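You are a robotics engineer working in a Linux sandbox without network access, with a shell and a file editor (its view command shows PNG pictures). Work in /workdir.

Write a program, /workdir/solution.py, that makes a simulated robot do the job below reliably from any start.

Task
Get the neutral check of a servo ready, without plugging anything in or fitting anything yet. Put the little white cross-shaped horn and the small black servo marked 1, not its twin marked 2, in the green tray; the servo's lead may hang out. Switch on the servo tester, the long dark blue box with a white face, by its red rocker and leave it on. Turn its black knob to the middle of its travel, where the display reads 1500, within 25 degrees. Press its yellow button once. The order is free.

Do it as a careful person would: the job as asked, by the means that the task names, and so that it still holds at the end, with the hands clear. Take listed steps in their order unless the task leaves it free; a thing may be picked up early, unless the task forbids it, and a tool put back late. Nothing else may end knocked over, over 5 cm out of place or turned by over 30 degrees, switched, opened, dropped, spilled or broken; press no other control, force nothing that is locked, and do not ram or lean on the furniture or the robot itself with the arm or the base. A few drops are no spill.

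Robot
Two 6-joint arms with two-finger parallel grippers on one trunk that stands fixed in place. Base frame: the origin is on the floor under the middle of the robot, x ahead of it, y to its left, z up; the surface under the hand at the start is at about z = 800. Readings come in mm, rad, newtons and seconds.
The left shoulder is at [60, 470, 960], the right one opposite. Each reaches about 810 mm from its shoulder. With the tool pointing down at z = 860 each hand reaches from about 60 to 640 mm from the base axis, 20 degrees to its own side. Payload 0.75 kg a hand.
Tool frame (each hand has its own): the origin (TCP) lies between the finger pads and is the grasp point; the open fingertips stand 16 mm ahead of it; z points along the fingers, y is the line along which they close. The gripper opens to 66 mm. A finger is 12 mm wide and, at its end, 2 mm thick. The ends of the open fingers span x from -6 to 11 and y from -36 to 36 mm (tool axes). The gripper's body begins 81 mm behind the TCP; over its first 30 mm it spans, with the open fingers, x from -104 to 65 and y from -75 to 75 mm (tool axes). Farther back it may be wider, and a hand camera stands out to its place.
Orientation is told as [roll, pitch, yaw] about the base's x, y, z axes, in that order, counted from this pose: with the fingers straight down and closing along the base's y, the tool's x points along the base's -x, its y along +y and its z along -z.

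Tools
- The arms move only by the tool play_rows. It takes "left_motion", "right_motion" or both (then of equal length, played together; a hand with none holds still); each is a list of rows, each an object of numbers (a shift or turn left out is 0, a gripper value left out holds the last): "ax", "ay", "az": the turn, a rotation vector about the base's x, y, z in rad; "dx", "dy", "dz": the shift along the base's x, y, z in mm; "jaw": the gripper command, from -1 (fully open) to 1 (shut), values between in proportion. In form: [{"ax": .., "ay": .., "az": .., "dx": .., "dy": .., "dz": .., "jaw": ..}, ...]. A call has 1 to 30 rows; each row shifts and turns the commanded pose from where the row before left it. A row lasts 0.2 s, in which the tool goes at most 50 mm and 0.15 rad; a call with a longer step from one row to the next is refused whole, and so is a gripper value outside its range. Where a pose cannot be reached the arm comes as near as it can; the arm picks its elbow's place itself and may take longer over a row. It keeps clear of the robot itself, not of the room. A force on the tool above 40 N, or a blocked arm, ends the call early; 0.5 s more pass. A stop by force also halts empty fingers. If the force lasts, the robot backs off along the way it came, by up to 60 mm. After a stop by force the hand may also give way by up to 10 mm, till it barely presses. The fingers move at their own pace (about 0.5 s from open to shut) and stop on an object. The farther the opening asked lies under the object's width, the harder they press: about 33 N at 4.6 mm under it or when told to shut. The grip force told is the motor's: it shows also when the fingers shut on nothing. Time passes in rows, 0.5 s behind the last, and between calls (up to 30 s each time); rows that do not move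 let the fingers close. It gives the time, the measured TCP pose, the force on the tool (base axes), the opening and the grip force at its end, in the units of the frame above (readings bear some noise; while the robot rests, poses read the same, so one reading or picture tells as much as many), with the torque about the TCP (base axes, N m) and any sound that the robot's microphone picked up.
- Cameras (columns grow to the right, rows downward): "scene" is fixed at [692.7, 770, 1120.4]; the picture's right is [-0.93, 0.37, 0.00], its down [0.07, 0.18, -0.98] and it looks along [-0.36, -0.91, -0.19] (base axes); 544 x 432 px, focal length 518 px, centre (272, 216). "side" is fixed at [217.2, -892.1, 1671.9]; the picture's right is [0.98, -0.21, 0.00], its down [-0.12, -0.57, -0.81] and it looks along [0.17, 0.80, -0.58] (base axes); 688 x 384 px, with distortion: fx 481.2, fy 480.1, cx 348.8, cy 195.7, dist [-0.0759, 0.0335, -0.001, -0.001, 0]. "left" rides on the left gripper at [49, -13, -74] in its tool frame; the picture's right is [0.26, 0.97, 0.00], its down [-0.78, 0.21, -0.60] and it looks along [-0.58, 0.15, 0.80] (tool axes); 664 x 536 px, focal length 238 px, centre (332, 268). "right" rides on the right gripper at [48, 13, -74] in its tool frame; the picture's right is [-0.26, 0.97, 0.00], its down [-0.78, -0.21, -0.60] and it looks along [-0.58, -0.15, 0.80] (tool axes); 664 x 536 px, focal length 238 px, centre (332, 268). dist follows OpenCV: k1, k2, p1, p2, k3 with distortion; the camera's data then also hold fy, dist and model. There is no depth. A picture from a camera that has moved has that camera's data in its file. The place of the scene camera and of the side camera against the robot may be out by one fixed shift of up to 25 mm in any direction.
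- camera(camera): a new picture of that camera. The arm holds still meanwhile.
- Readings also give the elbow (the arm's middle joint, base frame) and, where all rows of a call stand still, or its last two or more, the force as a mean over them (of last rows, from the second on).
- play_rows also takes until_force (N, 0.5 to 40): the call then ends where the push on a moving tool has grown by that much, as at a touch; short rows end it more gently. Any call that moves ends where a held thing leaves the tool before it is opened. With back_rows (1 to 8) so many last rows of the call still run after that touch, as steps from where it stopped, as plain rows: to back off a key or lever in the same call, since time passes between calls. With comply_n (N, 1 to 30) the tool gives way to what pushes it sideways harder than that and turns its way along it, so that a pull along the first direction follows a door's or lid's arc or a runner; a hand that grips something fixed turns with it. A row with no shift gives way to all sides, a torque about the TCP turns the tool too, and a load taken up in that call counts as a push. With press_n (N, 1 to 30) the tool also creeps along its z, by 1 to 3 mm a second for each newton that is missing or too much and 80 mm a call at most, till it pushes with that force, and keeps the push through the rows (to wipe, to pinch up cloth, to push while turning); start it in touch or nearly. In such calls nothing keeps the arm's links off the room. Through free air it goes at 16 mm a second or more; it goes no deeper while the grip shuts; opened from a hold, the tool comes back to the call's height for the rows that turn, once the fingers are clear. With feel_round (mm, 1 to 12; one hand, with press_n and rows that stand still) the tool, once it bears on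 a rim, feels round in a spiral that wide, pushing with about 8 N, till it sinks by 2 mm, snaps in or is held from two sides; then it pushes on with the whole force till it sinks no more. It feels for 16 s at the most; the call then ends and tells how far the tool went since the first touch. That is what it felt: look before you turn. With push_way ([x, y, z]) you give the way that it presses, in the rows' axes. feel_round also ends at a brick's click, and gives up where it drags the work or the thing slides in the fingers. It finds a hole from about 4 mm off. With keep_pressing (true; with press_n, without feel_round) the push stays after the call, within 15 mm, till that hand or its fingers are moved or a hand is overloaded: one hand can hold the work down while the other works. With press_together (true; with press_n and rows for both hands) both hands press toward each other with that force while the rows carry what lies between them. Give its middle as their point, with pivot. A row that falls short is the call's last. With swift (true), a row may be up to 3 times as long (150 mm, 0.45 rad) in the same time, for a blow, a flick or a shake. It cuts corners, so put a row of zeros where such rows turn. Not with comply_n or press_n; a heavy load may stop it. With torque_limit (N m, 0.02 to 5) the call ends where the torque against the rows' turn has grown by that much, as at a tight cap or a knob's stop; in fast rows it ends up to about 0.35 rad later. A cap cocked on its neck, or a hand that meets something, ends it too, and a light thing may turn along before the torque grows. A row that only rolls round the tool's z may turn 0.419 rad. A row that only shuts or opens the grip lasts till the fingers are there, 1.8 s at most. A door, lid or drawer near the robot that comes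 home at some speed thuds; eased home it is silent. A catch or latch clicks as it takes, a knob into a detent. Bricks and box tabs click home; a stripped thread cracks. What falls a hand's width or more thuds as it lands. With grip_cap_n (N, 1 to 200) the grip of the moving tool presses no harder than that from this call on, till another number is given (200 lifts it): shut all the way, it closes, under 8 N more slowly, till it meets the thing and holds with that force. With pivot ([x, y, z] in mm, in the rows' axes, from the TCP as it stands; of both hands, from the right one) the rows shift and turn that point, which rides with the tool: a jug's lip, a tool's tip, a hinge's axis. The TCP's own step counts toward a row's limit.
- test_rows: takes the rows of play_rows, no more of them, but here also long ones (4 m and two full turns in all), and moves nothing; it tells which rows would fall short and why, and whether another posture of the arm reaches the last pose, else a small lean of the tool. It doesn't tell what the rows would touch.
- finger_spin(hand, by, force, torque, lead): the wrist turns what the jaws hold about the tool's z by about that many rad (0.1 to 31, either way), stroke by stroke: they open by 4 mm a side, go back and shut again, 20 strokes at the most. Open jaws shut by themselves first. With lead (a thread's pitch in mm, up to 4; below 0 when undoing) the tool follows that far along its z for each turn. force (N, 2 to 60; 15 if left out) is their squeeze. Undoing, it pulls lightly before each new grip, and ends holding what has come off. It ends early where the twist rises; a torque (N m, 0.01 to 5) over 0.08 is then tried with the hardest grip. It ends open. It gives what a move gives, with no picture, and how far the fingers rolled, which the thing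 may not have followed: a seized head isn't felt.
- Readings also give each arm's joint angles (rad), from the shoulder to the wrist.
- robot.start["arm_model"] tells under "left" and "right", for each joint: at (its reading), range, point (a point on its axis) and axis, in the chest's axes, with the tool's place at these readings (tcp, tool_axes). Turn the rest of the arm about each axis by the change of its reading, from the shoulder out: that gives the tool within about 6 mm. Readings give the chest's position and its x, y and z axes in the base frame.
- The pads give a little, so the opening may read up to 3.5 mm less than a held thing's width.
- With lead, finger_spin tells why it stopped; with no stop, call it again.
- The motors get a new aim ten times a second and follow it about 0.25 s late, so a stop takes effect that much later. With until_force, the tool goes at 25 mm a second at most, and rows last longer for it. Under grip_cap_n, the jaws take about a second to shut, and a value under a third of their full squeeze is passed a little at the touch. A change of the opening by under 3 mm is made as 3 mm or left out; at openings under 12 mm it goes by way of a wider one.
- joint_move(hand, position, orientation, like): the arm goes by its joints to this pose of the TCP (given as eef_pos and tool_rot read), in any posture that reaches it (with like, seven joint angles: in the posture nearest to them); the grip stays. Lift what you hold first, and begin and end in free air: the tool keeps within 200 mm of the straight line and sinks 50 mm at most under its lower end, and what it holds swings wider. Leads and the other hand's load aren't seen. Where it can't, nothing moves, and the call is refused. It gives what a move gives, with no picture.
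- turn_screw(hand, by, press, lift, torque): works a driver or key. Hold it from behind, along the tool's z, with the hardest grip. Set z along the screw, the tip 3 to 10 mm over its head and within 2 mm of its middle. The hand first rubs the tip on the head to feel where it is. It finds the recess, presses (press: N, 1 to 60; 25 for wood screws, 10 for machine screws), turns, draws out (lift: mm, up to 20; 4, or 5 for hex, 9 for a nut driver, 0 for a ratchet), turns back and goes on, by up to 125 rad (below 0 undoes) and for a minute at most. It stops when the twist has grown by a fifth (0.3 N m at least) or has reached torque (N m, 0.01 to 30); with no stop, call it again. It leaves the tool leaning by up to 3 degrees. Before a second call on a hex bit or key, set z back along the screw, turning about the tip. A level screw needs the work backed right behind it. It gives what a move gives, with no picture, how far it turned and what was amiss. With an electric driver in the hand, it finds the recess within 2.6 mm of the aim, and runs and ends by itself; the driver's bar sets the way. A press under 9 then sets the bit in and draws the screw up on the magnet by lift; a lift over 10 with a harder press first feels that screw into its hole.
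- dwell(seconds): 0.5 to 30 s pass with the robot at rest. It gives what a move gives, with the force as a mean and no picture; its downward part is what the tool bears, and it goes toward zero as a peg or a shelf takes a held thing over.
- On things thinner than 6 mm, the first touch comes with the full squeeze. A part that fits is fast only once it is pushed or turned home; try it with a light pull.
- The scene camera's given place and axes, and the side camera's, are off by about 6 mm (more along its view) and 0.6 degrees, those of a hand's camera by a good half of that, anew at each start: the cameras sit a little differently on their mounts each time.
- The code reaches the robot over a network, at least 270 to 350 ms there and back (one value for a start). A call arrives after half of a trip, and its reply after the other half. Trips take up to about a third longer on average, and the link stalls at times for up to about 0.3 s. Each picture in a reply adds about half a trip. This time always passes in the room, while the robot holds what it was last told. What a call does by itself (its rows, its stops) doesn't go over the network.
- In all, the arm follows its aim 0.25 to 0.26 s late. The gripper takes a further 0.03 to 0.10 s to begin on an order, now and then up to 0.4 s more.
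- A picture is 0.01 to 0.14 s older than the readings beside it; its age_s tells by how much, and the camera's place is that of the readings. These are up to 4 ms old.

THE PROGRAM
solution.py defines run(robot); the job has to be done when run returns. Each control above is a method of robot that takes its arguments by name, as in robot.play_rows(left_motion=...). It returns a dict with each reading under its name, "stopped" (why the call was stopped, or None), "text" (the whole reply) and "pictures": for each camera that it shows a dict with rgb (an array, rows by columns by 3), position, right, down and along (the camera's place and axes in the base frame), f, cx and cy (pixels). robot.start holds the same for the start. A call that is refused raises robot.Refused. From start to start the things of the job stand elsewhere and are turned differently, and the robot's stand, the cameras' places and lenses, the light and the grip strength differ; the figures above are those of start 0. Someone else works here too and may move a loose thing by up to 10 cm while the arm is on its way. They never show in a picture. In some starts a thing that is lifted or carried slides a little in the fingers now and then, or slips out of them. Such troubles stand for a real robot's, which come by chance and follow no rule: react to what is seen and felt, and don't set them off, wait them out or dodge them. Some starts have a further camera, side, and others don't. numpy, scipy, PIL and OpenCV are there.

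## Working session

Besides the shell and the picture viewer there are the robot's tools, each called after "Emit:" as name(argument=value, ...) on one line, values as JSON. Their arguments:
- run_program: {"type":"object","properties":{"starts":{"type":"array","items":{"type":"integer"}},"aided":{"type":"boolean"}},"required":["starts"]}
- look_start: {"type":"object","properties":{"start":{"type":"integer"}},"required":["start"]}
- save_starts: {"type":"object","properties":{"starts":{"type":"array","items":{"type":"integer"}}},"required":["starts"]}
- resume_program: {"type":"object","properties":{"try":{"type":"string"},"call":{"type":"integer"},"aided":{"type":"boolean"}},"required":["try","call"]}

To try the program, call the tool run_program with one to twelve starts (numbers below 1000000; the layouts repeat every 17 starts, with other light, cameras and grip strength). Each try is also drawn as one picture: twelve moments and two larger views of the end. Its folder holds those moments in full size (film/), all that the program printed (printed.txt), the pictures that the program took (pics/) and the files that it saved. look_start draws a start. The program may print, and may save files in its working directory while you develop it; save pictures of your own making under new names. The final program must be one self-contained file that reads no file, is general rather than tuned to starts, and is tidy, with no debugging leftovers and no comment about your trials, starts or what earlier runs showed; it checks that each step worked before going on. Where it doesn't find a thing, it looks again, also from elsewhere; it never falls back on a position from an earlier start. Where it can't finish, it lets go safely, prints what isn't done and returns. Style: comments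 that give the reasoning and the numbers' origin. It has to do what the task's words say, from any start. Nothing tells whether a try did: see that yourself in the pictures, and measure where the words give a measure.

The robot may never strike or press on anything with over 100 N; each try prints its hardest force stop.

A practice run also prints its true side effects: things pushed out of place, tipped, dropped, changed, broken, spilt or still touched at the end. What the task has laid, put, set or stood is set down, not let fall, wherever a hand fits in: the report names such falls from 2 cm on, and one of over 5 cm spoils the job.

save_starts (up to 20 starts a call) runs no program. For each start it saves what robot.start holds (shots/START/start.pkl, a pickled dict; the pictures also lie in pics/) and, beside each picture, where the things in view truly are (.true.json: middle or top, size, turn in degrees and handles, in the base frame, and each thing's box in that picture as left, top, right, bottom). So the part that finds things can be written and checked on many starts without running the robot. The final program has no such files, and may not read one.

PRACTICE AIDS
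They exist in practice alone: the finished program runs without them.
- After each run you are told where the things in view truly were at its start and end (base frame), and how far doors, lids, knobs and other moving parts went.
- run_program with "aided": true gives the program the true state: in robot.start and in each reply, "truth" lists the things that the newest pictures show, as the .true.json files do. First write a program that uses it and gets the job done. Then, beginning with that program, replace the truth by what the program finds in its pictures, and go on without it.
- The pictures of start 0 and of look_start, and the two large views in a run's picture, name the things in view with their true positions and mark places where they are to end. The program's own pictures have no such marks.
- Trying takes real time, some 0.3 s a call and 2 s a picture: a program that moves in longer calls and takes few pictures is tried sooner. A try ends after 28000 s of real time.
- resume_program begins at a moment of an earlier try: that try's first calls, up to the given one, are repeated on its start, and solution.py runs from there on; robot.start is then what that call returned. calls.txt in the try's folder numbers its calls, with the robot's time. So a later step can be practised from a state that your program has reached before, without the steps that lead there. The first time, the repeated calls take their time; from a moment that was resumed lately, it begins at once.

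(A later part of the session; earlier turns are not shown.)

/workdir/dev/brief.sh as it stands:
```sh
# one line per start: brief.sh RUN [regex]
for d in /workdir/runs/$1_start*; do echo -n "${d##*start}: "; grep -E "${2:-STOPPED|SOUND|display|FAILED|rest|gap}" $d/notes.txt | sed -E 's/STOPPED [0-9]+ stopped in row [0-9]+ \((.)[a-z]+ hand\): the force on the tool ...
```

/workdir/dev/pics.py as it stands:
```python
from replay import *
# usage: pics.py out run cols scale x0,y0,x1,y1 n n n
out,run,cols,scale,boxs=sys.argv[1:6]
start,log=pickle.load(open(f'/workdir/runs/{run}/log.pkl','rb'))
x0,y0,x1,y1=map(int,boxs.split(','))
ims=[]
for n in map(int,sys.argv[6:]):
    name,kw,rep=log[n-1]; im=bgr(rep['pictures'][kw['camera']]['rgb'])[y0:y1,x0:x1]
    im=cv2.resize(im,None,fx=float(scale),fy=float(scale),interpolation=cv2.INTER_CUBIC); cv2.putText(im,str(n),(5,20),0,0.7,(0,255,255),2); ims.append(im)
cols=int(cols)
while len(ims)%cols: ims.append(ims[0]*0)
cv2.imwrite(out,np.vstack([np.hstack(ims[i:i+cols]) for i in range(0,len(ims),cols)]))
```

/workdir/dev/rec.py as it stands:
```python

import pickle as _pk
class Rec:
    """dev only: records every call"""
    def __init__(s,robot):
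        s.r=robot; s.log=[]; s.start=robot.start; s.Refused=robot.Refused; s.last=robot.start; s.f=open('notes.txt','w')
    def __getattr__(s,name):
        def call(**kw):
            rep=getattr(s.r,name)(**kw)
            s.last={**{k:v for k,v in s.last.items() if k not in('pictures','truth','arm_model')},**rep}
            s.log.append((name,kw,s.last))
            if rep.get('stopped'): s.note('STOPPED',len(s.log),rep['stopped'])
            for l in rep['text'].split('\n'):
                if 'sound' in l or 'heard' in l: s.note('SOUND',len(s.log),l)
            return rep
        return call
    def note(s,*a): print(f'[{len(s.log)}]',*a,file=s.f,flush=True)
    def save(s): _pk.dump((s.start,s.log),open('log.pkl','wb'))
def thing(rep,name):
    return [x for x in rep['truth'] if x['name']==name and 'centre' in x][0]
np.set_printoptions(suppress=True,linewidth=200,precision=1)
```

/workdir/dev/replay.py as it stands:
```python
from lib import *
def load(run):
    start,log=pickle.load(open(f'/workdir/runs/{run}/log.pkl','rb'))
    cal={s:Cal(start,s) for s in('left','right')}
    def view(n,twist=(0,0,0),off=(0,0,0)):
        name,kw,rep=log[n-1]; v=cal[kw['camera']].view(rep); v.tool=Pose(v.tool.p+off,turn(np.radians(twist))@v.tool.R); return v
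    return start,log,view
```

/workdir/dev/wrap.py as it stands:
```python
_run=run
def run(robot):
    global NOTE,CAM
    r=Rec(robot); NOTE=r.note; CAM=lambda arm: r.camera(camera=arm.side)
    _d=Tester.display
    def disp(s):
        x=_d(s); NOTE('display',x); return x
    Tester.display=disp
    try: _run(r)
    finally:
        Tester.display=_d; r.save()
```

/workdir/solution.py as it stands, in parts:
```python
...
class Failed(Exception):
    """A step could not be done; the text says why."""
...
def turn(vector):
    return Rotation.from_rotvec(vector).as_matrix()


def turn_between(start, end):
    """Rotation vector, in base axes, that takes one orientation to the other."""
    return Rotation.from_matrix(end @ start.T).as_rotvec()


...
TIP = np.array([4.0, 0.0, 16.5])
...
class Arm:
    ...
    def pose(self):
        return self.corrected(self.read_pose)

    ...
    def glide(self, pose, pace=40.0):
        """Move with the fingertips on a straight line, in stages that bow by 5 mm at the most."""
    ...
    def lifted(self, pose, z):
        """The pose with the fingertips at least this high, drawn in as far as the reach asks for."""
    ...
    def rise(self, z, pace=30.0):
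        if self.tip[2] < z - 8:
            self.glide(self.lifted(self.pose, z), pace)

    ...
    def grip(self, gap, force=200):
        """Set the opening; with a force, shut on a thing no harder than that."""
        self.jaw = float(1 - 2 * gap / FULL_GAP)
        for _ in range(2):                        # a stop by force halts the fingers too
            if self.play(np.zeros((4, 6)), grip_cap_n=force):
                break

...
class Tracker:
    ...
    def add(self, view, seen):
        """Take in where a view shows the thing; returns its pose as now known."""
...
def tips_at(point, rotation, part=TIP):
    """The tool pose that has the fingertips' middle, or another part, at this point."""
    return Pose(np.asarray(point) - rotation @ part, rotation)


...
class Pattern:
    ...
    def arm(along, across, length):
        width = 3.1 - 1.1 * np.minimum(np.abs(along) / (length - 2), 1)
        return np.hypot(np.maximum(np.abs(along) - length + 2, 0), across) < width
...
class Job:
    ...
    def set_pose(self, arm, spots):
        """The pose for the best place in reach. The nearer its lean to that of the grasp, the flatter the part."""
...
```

```bash
cd /workdir/dev && sh brief.sh 014 "FAILED|rest|gap|there|STOPPED" | sed -E 's/ +/ /g' | cut -c1-420; grep -n -E "^\[[0-9]+\] gap" ../runs/014_start92/notes.txt; sed -n '165,185p' ../runs/014_start92/calls.txt | cut -c1-60
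```

```text
81: [29] STOPl [59] STOPl [138] gap 16.0 [143] there 0.97 [-0. -2.8 0.1] 1 [147] rest 3.9 [186] gap 31.4 [195] there 0.97 [-9.3 3.4 0.4] -1 [197] there 0.95 [5.5 3.2 0.7] 3 [203] rest 0.1 
85: [109] gap 16.0 [115] there 0.92 [-0.2 -1.5 0.2] -1 [120] rest 3.1 [161] gap 22.4 [169] there 0.97 [ 9. -0.3 -0.6] -1 [171] there 0.98 [ 0.6 2.3 -3.1] -1 [177] rest 1.7 
87: [119] gap 16.0 [124] there 0.93 [ 1.1 -0.6 -0.4] 0 [129] rest 2.0 [169] gap 31.5 [178] there 0.97 [ 1. -0.8 2.3] 0 [180] there 0.93 [-2.6 0.4 1.8] 0 [184] rest 4.7 
88: [119] gap 15.9 [124] there 0.96 [ 0.3 -0.4 -1.7] 0 [130] rest 0.5 [169] gap 31.6 [178] there 0.96 [-1.5 1.7 -2. ] 0 [180] there 0.96 [ 1.7 0.2 -1.6] 0 [186] rest 0.1 
89: [112] gap 15.7 [117] there 0.96 [0.6 0.1 0.3] 0 [123] rest 1.6 [162] gap 31.5 [171] there 0.95 [-4.3 2.7 2. ] 0 [173] there 0.96 [0.4 0.6 1.8] 0 [177] rest 3.9 
90: [108] gap 16.0 [112] there 0.93 [1.1 1.1 2.2] 0 [116] rest 4.1 [158] gap 31.5 [159] STOPPED 159 stopped in row 7 (right hand): the held thing left the tool; the commanded pose is now the measured one [160] FAILED what the right hand held has slipped out [188] gap 31.5 [196] there 0.96 [ 1.6 -4.3 -0.5] -1 [198] there 0.98 [ 2. -2.2 -1.2] -1 [204] rest 1.4 
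91: [40] FAILED the tester's face was lost from sight [43] STOPl [45] STOPl [81] STOPl [178] gap 15.9 [184] there 0.95 [0.2 1.1 2.3] 0 [189] rest 4.4 [225] gap 31.5 [233] there 0.97 [-2.3 0.6 2.6] -1 [235] there 0.96 [ 2.5 -1.1 0.6] 1 [239] rest 7.4 [241] there 0.97 [ 0.4 -0. 1. ] 0 
92: [122] gap 16.0 [127] there 0.95 [-0.5 -1.4 -1. ] 0 [135] rest -2.3 [177] gap 31.5 [185] there 0.97 [ 0.3 -0.2 1.7] -1 [187] there 0.97 [ 3.4 -2.5 0.6] 0 [191] rest 5.3 
19:[122] gap 16.0
32:[177] gap 31.5
165 310.9 s camera
166 313.3 s play_rows
167 314.7 s play_rows
168 315.1 s camera
169 317.4 s play_rows
170 319.0 s play_rows
171 320.4 s play_rows
172 321.9 s play_rows
173 323.7 s play_rows
174 325.1 s play_rows
175 326.7 s play_rows
176 327.1 s camera
177 329.4 s play_rows
178 331.5 s play_rows
179 333.9 s play_rows
180 335.9 s play_rows
181 339.4 s play_rows
182 342.1 s play_rows
183 344.7 s play_rows
184 347.1 s play_rows
185 347.4 s camera
```

View /workdir/runs/014_start92/film.png

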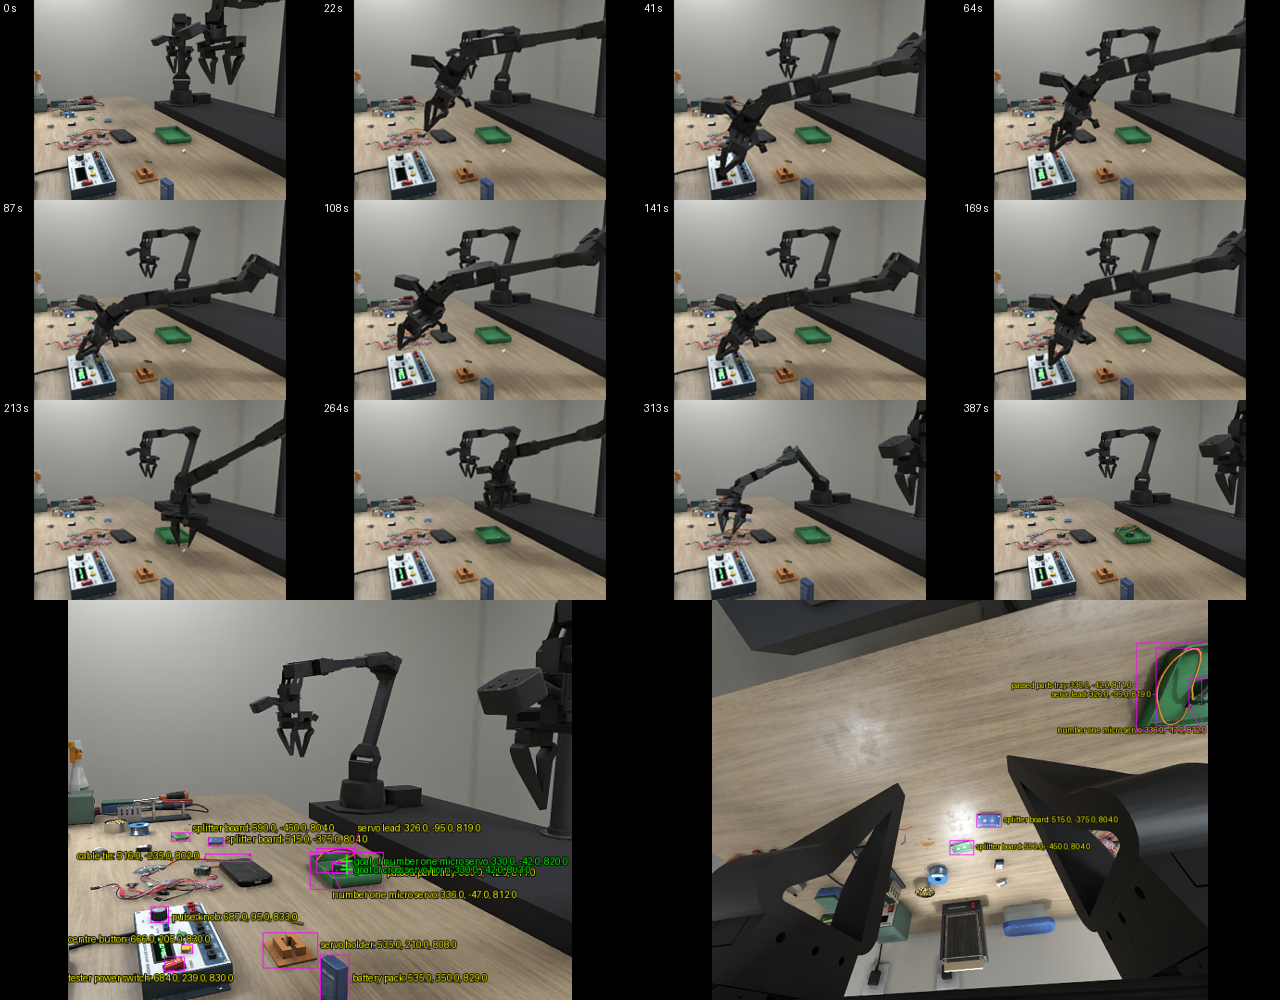

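```bash
cd /workdir && cat > dev/fault.py <<'E'

# dev only: faults
Job.work_tester=lambda s: []
_set=Job.set_in_tray
def _drop(s,arm,spots,sure):
    part=s.in_hand[0]; done=s.__dict__.setdefault('dropped',set())
    if part not in done:
        done.add(part)
        f=FRACTIONS[int(abs(s.first_views[0].rgb.sum())+len(done))%len(FRACTIONS)]
        arm.rise(part.carry)
        goal=arm.lifted(s.set_pose(arm,spots),part.carry)
        arm.glide(tips_at(arm.tip+f*(goal(TIP)-arm.tip),turn(f*turn_between(arm.pose.R,goal.R))@arm.pose.R),30)
        NOTE('DROP',part.name,f,arm.tip)
        arm.grip(arm.gap+5); arm.grip(0,20)
        raise Failed('dev drop')
    return _set(s,arm,spots,sure)
FRACTIONS=[0.0,0.25,0.45,0.6,0.75,0.9,1.0]
Job.set_in_tray=_drop
E
cat src/[a-x]_*.py dev/rec.py dev/wrap.py dev/fault.py > solution.py
```

```text
(no output)
```

Emit:
run_program(starts=[71,72,73,75,76,77])

```text
start 71: the program ran to its end; ended at 310 s after 178 calls; force stops 0; side effects: none; picture: runs/015_start71/film.png
truly, at the start (base frame, mm): cross servo horn middle [373.0, 250.0, 802.0], turned 90.0 degrees; passed parts tray top [389.0, 119.0, 803.0], turned 117.0 degrees; number one micro servo middle [637.0, -150.0, 806.0], turned -40.0 degrees; passed parts tray middle [389.0, 119.0, 811.0], turned 117.0 degrees; tester power switch middle [684.0, 239.0, 830.0], turned to -0.0 degrees (shut 0.0, open 24.0); pulse knob middle [687.0, 95.0, 833.0], turned to 67.5 degrees (shut 0.0, open 270.0); centre button middle [666.0, 205.0, 830.0], slid to -0.0 (shut 0.0, open 2.0); power bank middle [511.0, -113.0, 807.0], turned -84.0 degrees; brass standoff middle [497.0, 133.0, 802.0], turned -50.0 degrees; small nylon gear middle [350.0,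 450.0, 804.0], turned -90.0 degrees; motor wire middle [571.0, -111.0, 803.0]; big speed controller middle [585.0, -71.0, 805.0], turned -63.0 degrees; battery pack middle [535.0, 350.0, 829.0], turned -80.0 degrees; motor wire middle [577.0, -109.0, 804.0]; cable tie middle [516.0, -235.0, 802.0], turned 91.0 degrees; battery pack middle [508.0, 408.0, 807.0], turned -104.0 degrees
truly, at the end (base frame, mm): cross servo horn middle [354.0, 148.0, 806.0], turned -47.0 degrees; passed parts tray top [390.0, 118.0, 803.0], turned 117.0 degrees; number one micro servo middle [396.0, 117.0, 810.0], turned -34.0 degrees; passed parts tray middle [390.0, 118.0, 811.0], turned 117.0 degrees; tester power switch middle [684.0, 239.0, 830.0], turned to -0.0 degrees (shut 0.0, open 24.0); pulse knob middle [687.0, 95.0, 833.0], turned to 67.5 degrees (shut 0.0, open 270.0); centre button middle [666.0, 205.0, 830.0], slid to -0.0 (shut 0.0, open 2.0); small nylon gear middle [350.0, 450.0, 804.0], turned -90.0 degrees; battery pack middle [508.0, 408.0, 807.0], turned -104.0 degrees; splitter board middle [515.0, -375.0, 804.0], turned -102.0 degrees; battery pack middle [535.0, 350.0, 829.0], turned -80.0 degrees; cable tie middle [516.0, -235.0, 802.0], turned 91.0 degrees; battery pack middle [544.0, 490.0, 807.0], turned -81.0 degrees; splitter board middle [590.0, -450.0, 804.0], turned -82.0 degrees; servo holder middle [535.0, 210.0, 808.0], turned -90.0 degrees; number one servo plug middle [432.0, 115.0, 807.0], turned 71.0 degrees
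truly, parts that move: tester power switch turns from 0 (shut) to 24 (open) degrees: -0 at the start, -0 to -0 on the way, -0 at the end; pulse knob turns from 0 (shut) to 270 (open) degrees: 67.5 at the start, 67.5 to 67.5 on the way, 67.5 at the end; centre button slides from 0 (shut) to 2 (open) mm: -0 at the start, -0 to -0 on the way, -0 at the end; sweep button slides from 0 (shut) to 2 (open) mm: -0 at the start, -0 to -0 on the way, -0 at the end; charge button slides from 0 (shut) to 2 (open) mm: -0 at the start, -0 to -0 on the way, -0 at the end; number two servo shaft turns from -90 (shut) to 90 (open) degrees: 20 at the start, 20 to 20 on the way, 20 at the end
The neutral check is ready.

start 72: the program ran to its end; ended at 330 s after 197 calls; force stops 0; side effects: horn was dropped, not set down; cross servo horn was let fall 12 cm into its place; picture: runs/015_start72/film.png
truly, at the start (base frame, mm): cross servo horn middle [444.0, 189.0, 802.0], turned 120.0 degrees; passed parts tray top [330.0, 45.0, 803.0], turned 117.0 degrees; number one micro servo middle [637.0, -150.0, 806.0], turned -40.0 degrees; passed parts tray middle [330.0, 45.0, 811.0], turned 117.0 degrees; tester power switch middle [684.0, 239.0, 830.0], turned to -0.0 degrees (shut 0.0, open 24.0); pulse knob middle [687.0, 95.0, 833.0], turned to 67.5 degrees (shut 0.0, open 270.0); centre button middle [666.0, 205.0, 830.0], slid to -0.0 (shut 0.0, open 2.0); power bank middle [511.0, -113.0, 807.0], turned -84.0 degrees; brass standoff middle [497.0, 133.0, 802.0], turned -50.0 degrees; motor wire middle [571.0, -111.0, 803.0]; big speed controller middle [585.0, -71.0, 805.0], turned -63.0 degrees; motor wire middle [577.0, -109.0, 804.0]; cable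 tie middle [516.0, -235.0, 802.0], turned 91.0 degrees; servo holder middle [535.0, 210.0, 808.0], turned -90.0 degrees; battery pack middle [535.0, 350.0, 829.0], turned -80.0 degrees; small nylon gear middle [350.0, 450.0, 804.0], turned -90.0 degrees
truly, at the end (base frame, mm): cross servo horn middle [306.0, -69.0, 802.0], turned 93.0 degrees; passed parts tray top [322.0, 94.0, 803.0], turned 110.0 degrees; number one micro servo middle [333.0, 90.0, 810.0], turned -45.0 degrees; passed parts tray middle [322.0, 94.0, 811.0], turned 110.0 degrees; tester power switch middle [684.0, 239.0, 830.0], turned to -0.0 degrees (shut 0.0, open 24.0); pulse knob middle [687.0, 95.0, 833.0], turned to 67.5 degrees (shut 0.0, open 270.0); centre button middle [666.0, 205.0, 830.0], slid to -0.0 (shut 0.0, open 2.0); small nylon gear middle [350.0, 450.0, 804.0], turned -90.0 degrees; battery pack middle [508.0, 408.0, 807.0], turned -104.0 degrees; splitter board middle [515.0, -375.0, 804.0], turned -102.0 degrees; battery pack middle [535.0, 350.0, 829.0], turned -80.0 degrees; parts scale tare button middle [504.0, 570.0, 819.0], slid to -0.0 (shut 0.0, open 2.0); battery pack middle [544.0, 490.0, 807.0], turned -81.0 degrees; cable tie middle [516.0, -235.0, 802.0], turned 91.0 degrees; splitter board middle [590.0, -450.0, 804.0], turned -82.0 degrees; servo holder middle [535.0, 210.0, 808.0], turned -90.0 degrees
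truly, parts that move: tester power switch turns from 0 (shut) to 24 (open) degrees: -0 at the start, -0 to -0 on the way, -0 at the end; pulse knob turns from 0 (shut) to 270 (open) degrees: 67.5 at the start, 67.5 to 67.5 on the way, 67.5 at the end; centre button slides from 0 (shut) to 2 (open) mm: -0 at the start, -0 to -0 on the way, -0 at the end; sweep button slides from 0 (shut) to 2 (open) mm: -0 at the start, -0 to -0 on the way, -0 at the end; store button slides from 0 (shut) to 2 (open) mm: -0 at the start, -0 to -0 on the way, -0 at the end; parts scale tare button slides from 0 (shut) to 2 (open) mm: -0 at the start, -0 to -0 on the way, -0 at the end; number two servo shaft turns from -90 (shut) to 90 (open) degrees: 20 at the start, 20 to 20 on the way, 20 at the end; number one servo shaft turns from -90 (shut) to 90 (open) degrees: -35 at the start, -35 to -35 on the way, -35 at the end
The neutral check is ready.

start 73: the program ran to its end; ended at 345 s after 195 calls; force stops 0; side effects: none; picture: runs/015_start73/film.png
truly, at the start (base frame, mm): cross servo horn middle [343.0, 150.0, 802.0], turned 121.0 degrees; passed parts tray top [351.0, 6.0, 803.0], turned -122.0 degrees; number one micro servo middle [637.0, -150.0, 806.0], turned -40.0 degrees; passed parts tray middle [351.0, 6.0, 811.0], turned -122.0 degrees; tester power switch middle [684.0, 239.0, 830.0], turned to -0.0 degrees (shut 0.0, open 24.0); pulse knob middle [687.0, 95.0, 833.0], turned to 67.5 degrees (shut 0.0, open 270.0); centre button middle [666.0, 205.0, 830.0], slid to -0.0 (shut 0.0, open 2.0); battery pack middle [535.0, 350.0, 829.0], turned -80.0 degrees; servo holder middle [535.0, 210.0, 808.0], turned -90.0 degrees; battery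 pack middle [508.0, 408.0, 807.0], turned -104.0 degrees; small nylon gear middle [350.0, 450.0, 804.0], turned -90.0 degrees; brass standoff middle [497.0, 133.0, 802.0], turned -50.0 degrees; power bank middle [511.0, -113.0, 807.0], turned -84.0 degrees; store button middle [634.0, 407.0, 828.0], slid to -0.0 (shut 0.0, open 2.0); battery pack middle [544.0, 490.0, 807.0], turned -81.0 degrees; charge button middle [634.0, 439.0, 828.0], slid to -0.0 (shut 0.0, open 2.0)
truly, at the end (base frame, mm): cross servo horn middle [359.0, 52.0, 806.0], turned 123.0 degrees; passed parts tray top [352.0, 5.0, 803.0], turned -122.0 degrees; number one micro servo middle [340.0, 2.0, 811.0], turned -24.0 degrees; passed parts tray middle [352.0, 5.0, 811.0], turned -122.0 degrees; tester power switch middle [684.0, 239.0, 830.0], turned to -0.0 degrees (shut 0.0, open 24.0); pulse knob middle [687.0, 95.0, 833.0], turned to 67.5 degrees (shut 0.0, open 270.0); centre button middle [666.0, 205.0, 830.0], slid to -0.0 (shut 0.0, open 2.0); small nylon gear middle [350.0, 450.0, 804.0], turned -90.0 degrees; battery pack middle [508.0, 408.0, 807.0], turned -104.0 degrees; splitter board middle [515.0, -375.0, 804.0], turned -102.0 degrees; battery pack middle [535.0, 350.0, 829.0], turned -80.0 degrees; battery pack middle [544.0, 490.0, 807.0], turned -81.0 degrees; cable tie middle [516.0, -235.0, 802.0], turned 91.0 degrees; splitter board middle [590.0, -450.0, 804.0], turned -82.0 degrees; servo holder middle [535.0, 210.0, 808.0], turned -90.0 degrees; store button middle [634.0, 407.0, 828.0], slid to -0.0 (shut 0.0, open 2.0)
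truly, parts that move: tester power switch turns from 0 (shut) to 24 (open) degrees: -0 at the start, -0 to -0 on the way, -0 at the end; pulse knob turns from 0 (shut) to 270 (open) degrees: 67.5 at the start, 67.5 to 67.5 on the way, 67.5 at the end; centre button slides from 0 (shut) to 2 (open) mm: -0 at the start, -0 to -0 on the way, -0 at the end; store button slides from 0 (shut) to 2 (open) mm: -0 at the start, -0 to -0 on the way, -0 at the end; charge button slides from 0 (shut) to 2 (open) mm: -0 at the start, -0 to -0 on the way, -0 at the end; sweep button slides from 0 (shut) to 2 (open) mm: -0 at the start, -0 to -0 on the way, -0 at the end; number two servo shaft turns from -90 (shut) to 90 (open) degrees: 20 at the start, 20 to 20 on the way, 20 at the end; number one servo shaft turns from -90 (shut) to 90 (open) degrees: -35 at the start, -35 to -35 on the way, -35 at the end
The neutral check is ready.

start 75: the program ran to its end; ended at 616 s after 365 calls; force stops 1, the hardest at 40 N; side effects: cross servo horn was let fall 3 cm into its place; picture: runs/015_start75/film.png
truly, at the start (base frame, mm): cross servo horn middle [360.0, 106.0, 802.0], turned -131.0 degrees; passed parts tray top [329.0, -41.0, 803.0], turned -95.0 degrees; number one micro servo middle [637.0, -150.0, 806.0], turned -40.0 degrees; passed parts tray middle [329.0, -41.0, 811.0], turned -95.0 degrees; tester power switch middle [684.0, 239.0, 830.0], turned to -0.0 degrees (shut 0.0, open 24.0); pulse knob middle [687.0, 95.0, 833.0], turned to 67.5 degrees (shut 0.0, open 270.0); centre button middle [666.0, 205.0, 830.0], slid to -0.0 (shut 0.0, open 2.0); brass standoff middle [497.0, 133.0, 802.0], turned -50.0 degrees; servo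 holder middle [535.0, 210.0, 808.0], turned -90.0 degrees; battery pack middle [535.0, 350.0, 829.0], turned -80.0 degrees; small nylon gear middle [350.0, 450.0, 804.0], turned -90.0 degrees; power bank middle [511.0, -113.0, 807.0], turned -85.0 degrees; battery pack middle [508.0, 408.0, 807.0], turned -104.0 degrees; cable tie middle [516.0, -235.0, 802.0], turned 91.0 degrees; sweep button middle [666.0, 165.0, 830.0], slid to -0.0 (shut 0.0, open 2.0); motor wire middle [571.0, -111.0, 803.0]
truly, at the end (base frame, mm): cross servo horn middle [325.0, 24.0, 807.0], turned 16.0 degrees; passed parts tray top [330.0, -42.0, 804.0], turned -99.0 degrees; number one micro servo middle [341.0, -54.0, 812.0], turned -40.0 degrees; passed parts tray middle [330.0, -42.0, 812.0], turned -99.0 degrees; tester power switch middle [684.0, 239.0, 830.0], turned to -0.0 degrees (shut 0.0, open 24.0); pulse knob middle [687.0, 95.0, 833.0], turned to 67.5 degrees (shut 0.0, open 270.0); centre button middle [666.0, 205.0, 830.0], slid to -0.0 (shut 0.0, open 2.0); small nylon gear middle [350.0, 450.0, 804.0], turned -90.0 degrees; battery pack middle [508.0, 408.0, 807.0], turned -104.0 degrees; splitter board middle [515.0, -375.0, 804.0], turned -102.0 degrees; battery pack middle [535.0, 350.0, 829.0], turned -80.0 degrees; battery pack middle [544.0, 489.0, 807.0], turned -81.0 degrees; cable tie middle [516.0, -235.0, 802.0], turned 91.0 degrees; servo lead middle [337.0, -106.0, 810.0]; splitter board middle [590.0, -450.0, 804.0], turned -82.0 degrees; servo holder middle [535.0, 210.0, 808.0], turned -90.0 degrees
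truly, parts that move: tester power switch turns from 0 (shut) to 24 (open) degrees: -0 at the start, -0 to -0 on the way, -0 at the end; pulse knob turns from 0 (shut) to 270 (open) degrees: 67.5 at the start, 67.5 to 67.5 on the way, 67.5 at the end; centre button slides from 0 (shut) to 2 (open) mm: -0 at the start, -0 to -0 on the way, -0 at the end; sweep button slides from 0 (shut) to 2 (open) mm: -0 at the start, -0 to -0 on the way, -0 at the end; store button slides from 0 (shut) to 2 (open) mm: -0 at the start, -0 to -0 on the way, -0 at the end; charge button slides from 0 (shut) to 2 (open) mm: -0 at the start, -0 to -0 on the way, -0 at the end; parts scale tare button slides from 0 (shut) to 2 (open) mm: -0 at the start, -0 to -0 on the way, -0 at the end; number two servo shaft turns from -90 (shut) to 90 (open) degrees: 20 at the start, 20 to 20 on the way, 20 at the end
The neutral check is ready.

start 76: the program ran to its end; ended at 512 s after 303 calls; force stops 5, the hardest at 51 N; side effects: cross servo horn was let fall 4 cm into its place; picture: runs/015_start76/film.png
truly, at the start (base frame, mm): cross servo horn middle [353.0, 356.0, 802.0], turned -31.0 degrees; passed parts tray top [393.0, 120.0, 803.0], turned -21.0 degrees; number one micro servo middle [637.0, -100.0, 806.0], turned -40.0 degrees; passed parts tray middle [393.0, 120.0, 811.0], turned -21.0 degrees; tester power switch middle [684.0, 289.0, 830.0], turned to -0.0 degrees (shut 0.0, open 24.0); pulse knob middle [687.0, 145.0, 833.0], turned to 67.5 degrees (shut 0.0, open 270.0); centre button middle [666.0, 255.0, 830.0], slid to -0.0 (shut 0.0, open 2.0); battery pack middle [535.0, 400.0, 829.0], turned -80.0 degrees; servo holder middle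 [535.0, 260.0, 808.0], turned -90.0 degrees; battery pack middle [508.0, 458.0, 807.0], turned -104.0 degrees; brass standoff middle [497.0, 183.0, 802.0], turned -50.0 degrees; small nylon gear middle [350.0, 500.0, 804.0], turned -90.0 degrees; store button middle [634.0, 457.0, 828.0], slid to -0.0 (shut 0.0, open 2.0); power bank middle [511.0, -63.0, 807.0], turned -85.0 degrees; battery pack middle [544.0, 539.0, 807.0], turned -81.0 degrees; charge button middle [634.0, 489.0, 828.0], slid to -0.0 (shut 0.0, open 2.0)
truly, at the end (base frame, mm): cross servo horn middle [356.0, 206.0, 802.0], turned -47.0 degrees; passed parts tray top [387.0, 130.0, 803.0], turned -22.0 degrees; number one micro servo middle [400.0, 127.0, 811.0], turned -34.0 degrees; passed parts tray middle [387.0, 130.0, 811.0], turned -22.0 degrees; tester power switch middle [684.0, 289.0, 830.0], turned to -0.0 degrees (shut 0.0, open 24.0); pulse knob middle [687.0, 145.0, 833.0], turned to 67.5 degrees (shut 0.0, open 270.0); centre button middle [666.0, 255.0, 830.0], slid to -0.0 (shut 0.0, open 2.0); small nylon gear middle [350.0, 500.0, 804.0], turned -90.0 degrees; battery pack middle [508.0, 458.0, 807.0], turned -104.0 degrees; battery pack middle [535.0, 400.0, 829.0], turned -80.0 degrees; splitter board middle [515.0, -325.0, 804.0], turned -102.0 degrees; servo holder middle [535.0, 260.0, 808.0], turned -90.0 degrees; battery pack middle [544.0, 539.0, 807.0], turned -81.0 degrees; splitter board middle [590.0, -400.0, 804.0], turned -82.0 degrees; cable tie middle [516.0, -185.0, 802.0], turned 91.0 degrees; brass standoff middle [497.0, 183.0, 802.0], turned -50.0 degrees
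truly, parts that move: tester power switch turns from 0 (shut) to 24 (open) degrees: -0 at the start, -0 to -0 on the way, -0 at the end; pulse knob turns from 0 (shut) to 270 (open) degrees: 67.5 at the start, 67.5 to 67.5 on the way, 67.5 at the end; centre button slides from 0 (shut) to 2 (open) mm: -0 at the start, -0 to -0 on the way, -0 at the end; store button slides from 0 (shut) to 2 (open) mm: -0 at the start, -0 to -0 on the way, -0 at the end; charge button slides from 0 (shut) to 2 (open) mm: -0 at the start, -0 to -0 on the way, -0 at the end; sweep button slides from 0 (shut) to 2 (open) mm: -0 at the start, -0 to -0 on the way, -0 at the end; parts scale tare button slides from 0 (shut) to 2 (open) mm: -0 at the start, -0 to -0 on the way, -0 at the end; number two servo shaft turns from -90 (shut) to 90 (open) degrees: 20 at the start, 20 to 20 on the way, 20 at the end
Not done: putting the horn in the tray: the left hand was stopped on its way

start 77: the program ran to its end; ended at 433 s after 259 calls; force stops 4, the hardest at 40 N; side effects: cross servo horn was let fall 3 cm into its place; picture: runs/015_start77/film.png
truly, at the start (base frame, mm): cross servo horn middle [396.0, 291.0, 802.0], turned 90.0 degrees; passed parts tray top [304.0, 130.0, 803.0], turned -61.0 degrees; number one micro servo middle [637.0, -150.0, 806.0], turned -40.0 degrees; passed parts tray middle [304.0, 130.0, 811.0], turned -61.0 degrees; tester power switch middle [684.0, 239.0, 830.0], turned to -0.0 degrees (shut 0.0, open 24.0); pulse knob middle [687.0, 95.0, 833.0], turned to 67.5 degrees (shut 0.0, open 270.0); centre button middle [666.0, 205.0, 830.0], slid to -0.0 (shut 0.0, open 2.0); power bank middle [511.0, -113.0, 807.0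], turned -84.0 degrees; brass standoff middle [497.0, 133.0, 802.0], turned -50.0 degrees; small nylon gear middle [350.0, 450.0, 804.0], turned -90.0 degrees; motor wire middle [571.0, -111.0, 803.0]; big speed controller middle [585.0, -71.0, 805.0], turned -63.0 degrees; cable tie middle [516.0, -235.0, 802.0], turned 91.0 degrees; motor wire middle [577.0, -109.0, 804.0]; battery pack middle [535.0, 350.0, 829.0], turned -80.0 degrees; number two micro servo middle [585.0, -152.0, 806.0], turned -39.0 degrees
truly, at the end (base frame, mm): cross servo horn middle [303.0, 200.0, 806.0], turned 119.0 degrees; passed parts tray top [301.0, 137.0, 803.0], turned -61.0 degrees; number one micro servo middle [280.0, 174.0, 812.0], turned 168.0 degrees; passed parts tray middle [301.0, 137.0, 811.0], turned -61.0 degrees; tester power switch middle [684.0, 239.0, 830.0], turned to -0.0 degrees (shut 0.0, open 24.0); pulse knob middle [687.0, 95.0, 833.0], turned to 67.5 degrees (shut 0.0, open 270.0); centre button middle [666.0, 205.0, 830.0], slid to -0.0 (shut 0.0, open 2.0); small nylon gear middle [350.0, 450.0, 804.0], turned -90.0 degrees; servo lead middle [268.0, 206.0, 822.0]; battery pack middle [508.0, 408.0, 807.0], turned -104.0 degrees; splitter board middle [515.0, -375.0, 804.0], turned -102.0 degrees; battery pack middle [535.0, 350.0, 829.0], turned -80.0 degrees; number one servo shaft middle [271.0, 160.0, 809.0], turned to -35.0 degrees (shut -90.0, open 90.0); number one servo plug middle [278.0, 151.0, 806.0], turned -63.0 degrees; battery pack middle [544.0, 490.0, 807.0], turned -81.0 degrees; cable tie middle [516.0, -235.0, 802.0], turned 91.0 degrees
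truly, parts that move: tester power switch turns from 0 (shut) to 24 (open) degrees: -0 at the start, -0 to -0 on the way, -0 at the end; pulse knob turns from 0 (shut) to 270 (open) degrees: 67.5 at the start, 67.5 to 67.5 on the way, 67.5 at the end; centre button slides from 0 (shut) to 2 (open) mm: -0 at the start, -0 to -0 on the way, -0 at the end; store button slides from 0 (shut) to 2 (open) mm: -0 at the start, -0 to -0 on the way, -0 at the end; charge button slides from 0 (shut) to 2 (open) mm: -0 at the start, -0 to -0 on the way, -0 at the end; parts scale tare button slides from 0 (shut) to 2 (open) mm: -0 at the start, -0 to -0 on the way, -0 at the end; sweep button slides from 0 (shut) to 2 (open) mm: -0 at the start, -0 to -0 on the way, -0 at the end; number two servo shaft turns from -90 (shut) to 90 (open) degrees: 20 at the start, 20 to 20 on the way, 20 at the end
The neutral check is ready.
```

```bash
cd /workdir/dev && for s in 72 75 76 77; do echo "== $s"; grep -vE "^\[[0-9]+\]     |sight .* (75|35) \[" ../runs/015_start$s/notes.txt | sed -E 's/ +/ /g; s/stopped in row.*force.*/force/; s/(tray (left|right) \[[^]]*\] -?[0-9]+ [0-9.]+).*/\1/' | cut -c1-90 | tr '\n' ';' | cut -c1-3300; echo; done; grep DROP ../runs/015_start7[13]/notes.txt
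```

```text
== 72
[11] tray left [329.2 44.2 800. ] 119 0.98;[14] locate the horn [439.9 189.5 804. ] [441.4 189.9 809.1];[23] sight the horn 15 [443.4 189.4 803.1];[34] at [ 1.1 -0.4 -1.2] [-3.3, 2.3, 4.5];[36] gap 15.9;[39] DROP the horn 0.6 [353.2 119.3 838.9];[41] FAILED dev drop;[49] tray left [329.2 44.5 800. ] 119 0.98;[51] locate the horn [351.9 120.1 800. ] [377.6 135.1 807.4];[60] sight the horn 15 [379.8 133.2 802.7];[67] at [ 0.7 0.1 -1. ] [-1.2, 0.6, 3.5];[69] gap 15.9;[73] there 0.96 [ 1. 1.1 -0.6] 0;[79] rest 1.9 [44. 18. 2.1] 15.9 [-5.8, 10.6, -0.9];[87] tray left [331.2 42.6 800. ] 119 0.96;[98] tray right [331.1 45.5 800. ] 118 0.96;[103] locate servo 1 [ 650.9 -157.5 812. ] [ 630.9 -151.3 816. ];[112] sight servo 1 15 [ 634. -147.6 809.7];[116] at [0.3 0.4 0.5] [3.3, 1.1, 5.5];[118] gap 31.5;[123] DROP servo 1 0.6 [448.5 -31.6 980.8];[124] SOUND 124 heard: thud;[125] FAILED dev drop;[132] tray right [328.8 49.1 800. ] 118 0.96;[135] locate servo 1 [447.7 -31.1 800. ] [399.2 -27.8 815.9];[145] sight servo 1 15 [400.4 -26. 811.6];[155] SOUND 155 heard: thud;[155] at [-4.1 1.2 -4.8] [-4.6, -4.9, 12.1];[157] gap 31.0;[163] there 0.98 [-2.9 47. 1.5] -8;[163] FAILED the tray is no longer where it was seen;[169] tray right [325.2 97.1 800. ] 111 0.97;[173] there 0.98 [-1.1 -0. 1.1] -1;[175] there 0.98 [ 0.2 -0.4 0.6] 1;[179] rest 5.9 [-0.8 -9.3 2. ] 30.5 [2.4, 8.4, 4.7];[188] tray right [319.2 100.9 800. ] 111 0.94;[192] tray right [319. 100.9 800. ] 111 0.93;

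== 75
[11] tray left [324.3 -46.5 800. ] 84 0.97;[14] locate the horn [352.3 81.8 804. ] [357.2 102.8 811.5];[24] sight the horn 15 [357. 101.3 801.7];[32] at [ 2.9 -2. -0. ] [-9.3, 10.1, 0.6];[34] gap 16.0;[37] DROP the horn 1.0 [310.6 0.5 841.7];[39] FAILED dev drop;[46] tray left [324.9 -44.6 800. ] 84 0.93;[48] locate the horn [310.2 -1.5 800. ] None;[50] locate the horn [310.2 -1.5 800. ] None;[53] locate the horn [310.2 -1.5 800. ] None;[55] locate the horn [352.3 81.8 804. ] None;[57] locate the horn [352.3 81.8 804. ] None;[60] locate the horn [352.3 81.8 804. ] None;[62] locate the horn [363.1 121.3 804. ] None;[64] locate the horn [363.1 121.3 804. ] None;[67] locate the horn [363.1 121.3 804. ] None;[95] locate the horn [709.4 650. 804. ] None;[97] locate the horn [709.4 650. 804. ] None;[100] locate the horn [709.4 650. 804. ] None;[110] tray right [322.3 -36.4 800. ] 82 0.97;[112] locate the horn [310.2 -1.5 800. ] [310.4 23.7 808.8];[127] sight the horn 15 None;[134] STOPPED 134 force;[136] at [ 5.6 12.2 17.1] [2.7, 9.2, 11.9];[137] FAILED the fingers met something above the horn;[145] tray right [330. -38.5 800. ] 80 0.97;[149] tray right [330. -38.8 800. ] 80 0.97;[153] locate servo 1 [ 618.7 -148.9 812. ] [ 633.4 -153.8 819.7];[163] sight servo 1 15 [ 635.2 -152.9 810.1];[165] at [-0.7 0.3 1.2] [1.6, 0.2, 5.5];[167] gap 31.4;[173] DROP servo 1 1.0 [342.5 -17.5 980.3];[174] SOUND 174 heard: thud;[175] FAILED dev drop;[181] tray right [329.4 -37.9 800. ] 80 0.94;[183] locate servo 1 [342.3 -18. 800. ] [322.3 8.2 824.3];[193] sight servo 1 15 [320.4 11.1 811. ];[203] at [2.2 3.7 9.9] [2.0, 0.9, 21.6];[204] FAILED the fingers met something above servo 1;[212] tray right [326.1 -43.6 800. ] 81 0.94;[214] locate servo 1 [322.3 8.2 824.3] [317.5 3.9 819.9];[223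] sight servo 1 15 [317.8 6.3 810.7];[229] at [-0.8 -1.9 -2.4] [8.6, 13.6, 1.3];[231] gap 32.0;[237] there 0.96 [ 1.6 5.8 -1.7] -1;[239] there 0.95 [-0.5 0.6 -3.9] 0;[246] rest -0.0 [-37. -15. 3.4] 32.0 [-7.1, -11.0, -3.0];[254] tray right [327.3 -37.1 800. ] 80 0.92;[258] tray right [327.5 -37.3 800. ] 80 0.93;[260] locate the horn [310.4 23.7 808.8] [318.4 25.2 806.5];[264] sight the horn 75 None;[279] sight the horn 15 None;[286] at [ 1.8 3.3 18.9] [-8.2, -13.7, 11.3];[287] FAILED the fingers met something above the horn;[297] tray right [328.6 -36.3 800. ] 79 0.93;[299] locate the horn [318.4 25.2 806.5] [321.1 26. 806.5];[310] sight the horn 35 None;[317] sight the horn 15 None;[317] FAILED the horn is no longer where it was seen;[327] tray right [326.6 -41. 800. ] 79 0.93;[329] locate the horn [321.1 26. 806.5] [319.7 22.5 804.8];[333] sight the horn 75 None;[344] sight the horn 15 None;[352] at [ 1.9 7.6 17.1] [4.2, 6.4, 11.0];[353] FAILED the fingers met something above the horn;[361] tray right [327.1 -38.7 800. ] 79 0.94;

== 76
[12] tray left [393.1 119.5 800. ] 163 0.97;[16] locate the horn [350.4 337.1 804. ] [352.8 356. 811.5];[25] sight the horn 15 [351.8 355.6 803.3];[32] at [ 1.1 -0.6 -1.7] [6.7, -2.0, 9.3];[34] gap 15.8;[37] DROP the horn 0.75 [354.2 201.9 838.6];[39] FAILED dev drop;[46] tray left [393.1 119. 800. ] 163 0.98;[49] locate the horn [355.1 200.7 800. ] [354.4 204.9 808.3];[62] sight the horn 15 [353.9 203.7 803. ];[68] STOPPED 68 force;[70] at [ 5.2 -4.2 21.1] [3.0, -3.5, 19.7];[71] FAILED the fingers met something above the horn;[78] tray left [394.5 121.3 800. ] 162 0.97;[81] locate the horn [354.4 204.9 808.3] [354.5 204.7 806.7];[94] sight the horn 15 [354.1 203.8 803.7];[100] STOPPED 100 force;[102] at [ 4. -3. 21.2] [0.3, -1.3, 17.9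];[103] FAILED the fingers met something above the horn;[110] tray left [396.3 123.6 800. ] 161 0.97;[119] locate the horn [354.5 204.7 806.7] [355.7 204. 804.3];[132] sight the horn 15 [354.6 203.5 804. ];[135] STOPPED 135 force;[136] FAILED the left hand was stopped on its way;[143] tray left [395.7 125.5 800. ] 161 0.97;[152] locate the horn [355.7 204. 804.3] [355.8 205.5 806. ];[165] sight the horn 15 [354.8 203.8 804.9];[168] STOPPED 168 force;[169] FAILED the left hand was stopped on its way;[176] tray left [392.2 125.6 800. ] 160 0.98;[185] locate the horn [355.8 205.5 806. ] [356.2 205. 804.9];[198] sight the horn 15 [354.9 203.8 804.5];[199] STOPPED 199 force;[200] FAILED the left hand was stopped on its way;[207] tray left [388.8 129.4 800. ] 160 0.97;[224] tray right [386.3 126.5 800. ] 162 0.94;[228] locate servo 1 [669.7 -99.8 812. ] [ 631.7 -103.1 812. ];[238] sight servo 1 15 [632.6 -96.5 810.8];[241] at [ 0.7 1.2 -0.4] [-1.3, -1.1, 4.8];[243] gap 31.5;[249] DROP servo 1 0.75 [440.2 56. 979.6];[250] SOUND 250 heard: thud;[251] FAILED dev drop;[258] tray right [384.8 130.1 800. ] 162 0.94;[260] locate servo 1 [440.8 56.8 800. ] [422.3 15.7 813.8];[270] sight servo 1 15 None;[274] at [ 0.6 -0.1 0.6] [-9.8, -16.2, 1.1];[276] gap 31.5;[283] there 0.98 [ 2.9 -0.3 -1.2] 2;[285] there 0.96 [-0.6 3.2 -0.4] -2;[289] rest 4.6 [-9.8 -4.9 8.3] 31.5 [4.8, 10.2, 0.6];[298] tray right [384.6 131.5 800. ] 162 0.91;

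== 77
[11] tray left [305.8 134.6 800. ] 118 0.98;[14] locate the horn [388.4 287.3 804. ] [395.9 292.4 804.2];[24] sight the horn 15 [396.7 292.5 803.7];[30] at [ 2.2 -1.2 1.2] [-5.8, 2.6, -5.2];[32] gap 15.8;[35] DROP the horn 0.75 [302.9 196.4 840.9];[37] FAILED dev drop;[45] tray left [306.3 134.5 800. ] 118 0.96;[47] locate the horn [303.1 197.3 800. ] [310.9 194.1 799. ];[61] sight the horn 15 [310.2 195. 805.7];[63] STOPPED 63 force;[64] FAILED the left hand was stopped on its way;[71] tray left [306.4 137.9 800. ] 118 0.96;[73] locate the horn [310.9 194.1 799. ] [310. 198.7 801.2];[80] STOPPED 80 force;[81] FAILED the left hand was stopped on its way;[88] tray left [306.4 137.5 800. ] 118 0.96;[99] tray right [308.2 135.1 800. ] 118 0.96;[104] locate servo 1 [ 652. -181.6 812. ] [ 634.1 -151. 817.4];[114] sight servo 1 15 [ 636.3 -147.5 809.4];[122] at [-0.4 -0.2 -1.2] [16.7, 7.7, -6.9];[124] gap 31.5;[131] DROP servo 1 0.75 [360.8 56.9 979. ];[132] SOUND 132 heard: thud;[133] FAILED dev drop;[139] tray right [305.7 138.4 800. ] 117 0.95;[141] locate servo 1 [361.4 56.9 800. ] [319. 17. 816.4];[154] sight servo 1 15 [320.2 16.7 812.2];[156] at [0.5 0.9 1. ] [3.4, 5.9, 4.8];[158] gap 31.5;[167] there 0.97 [-5.3 -0.3 -0.5] -2;[169] there 0.97 [ 1.8 2.6 -2.3] 0;[173] rest 6.2 [31.3 9.7 4.4] 31.5 [6.3, 18.1, 2.3];[182] tray right [306.3 136.6 800. ] 117 0.91;[186] tray right [306.3 135.4 800. ] 117 0.91;[188] locate the horn [310. 198.7 801.2] [307.5 205.5 799.6];[198] tray left [305.2 139. 800. ] 117 0.9;[200] locate the horn [307.5 205.5 799.6] None;[202] locate the horn [307.5 205.5 799.6] [309. 201.7 803.9];[217] sight the horn 15 None;[220] STOPPED 220 force;[221] FAILED the left hand was stopped on its way;[228] tray left [305. 138.8 800. ] 117 0.9;[230] locate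 the horn [309. 201.7 803.9] None;[232] locate the horn [309. 201.7 803.9] [308.4 200.9 803.9];[247] sight the horn 15 [309.7 197. 804.8];[248] STOPPED 248 force;[249] FAILED the left hand was stopped on its way;[256] tray left [304.9 142.5 800. ] 117 0.9;

../runs/015_start71/notes.txt:[37] DROP the horn 0.6 [362.7 186.3 843.4]
../runs/015_start71/notes.txt:[120] DROP servo 1 0.6 [481.1  -7.5 979.4]
../runs/015_start73/notes.txt:[35] DROP the horn 0.6 [353.2  93.6 839.2]
../runs/015_start73/notes.txt:[123] DROP servo 1 0.6 [458.8 -68.3 980.3]
```

```bash
cd /workdir/dev && python pics.py /tmp/a1.png 015_start72 3 1.0 70,0,600,300 145 156 192 && python pics.py /tmp/a2.png 015_start75 3 1.0 70,0,600,300 46 110 258 && python pics.py /tmp/a3.png 015_start77 3 1.0 70,0,600,300 45 186 256 && python -c "
import cv2,numpy as np
cv2.imwrite('/tmp/a.png',np.vstack([cv2.imread(f'/tmp/a{i}.png') for i in (1,2,3)]))"
```

```text
(no output)
```

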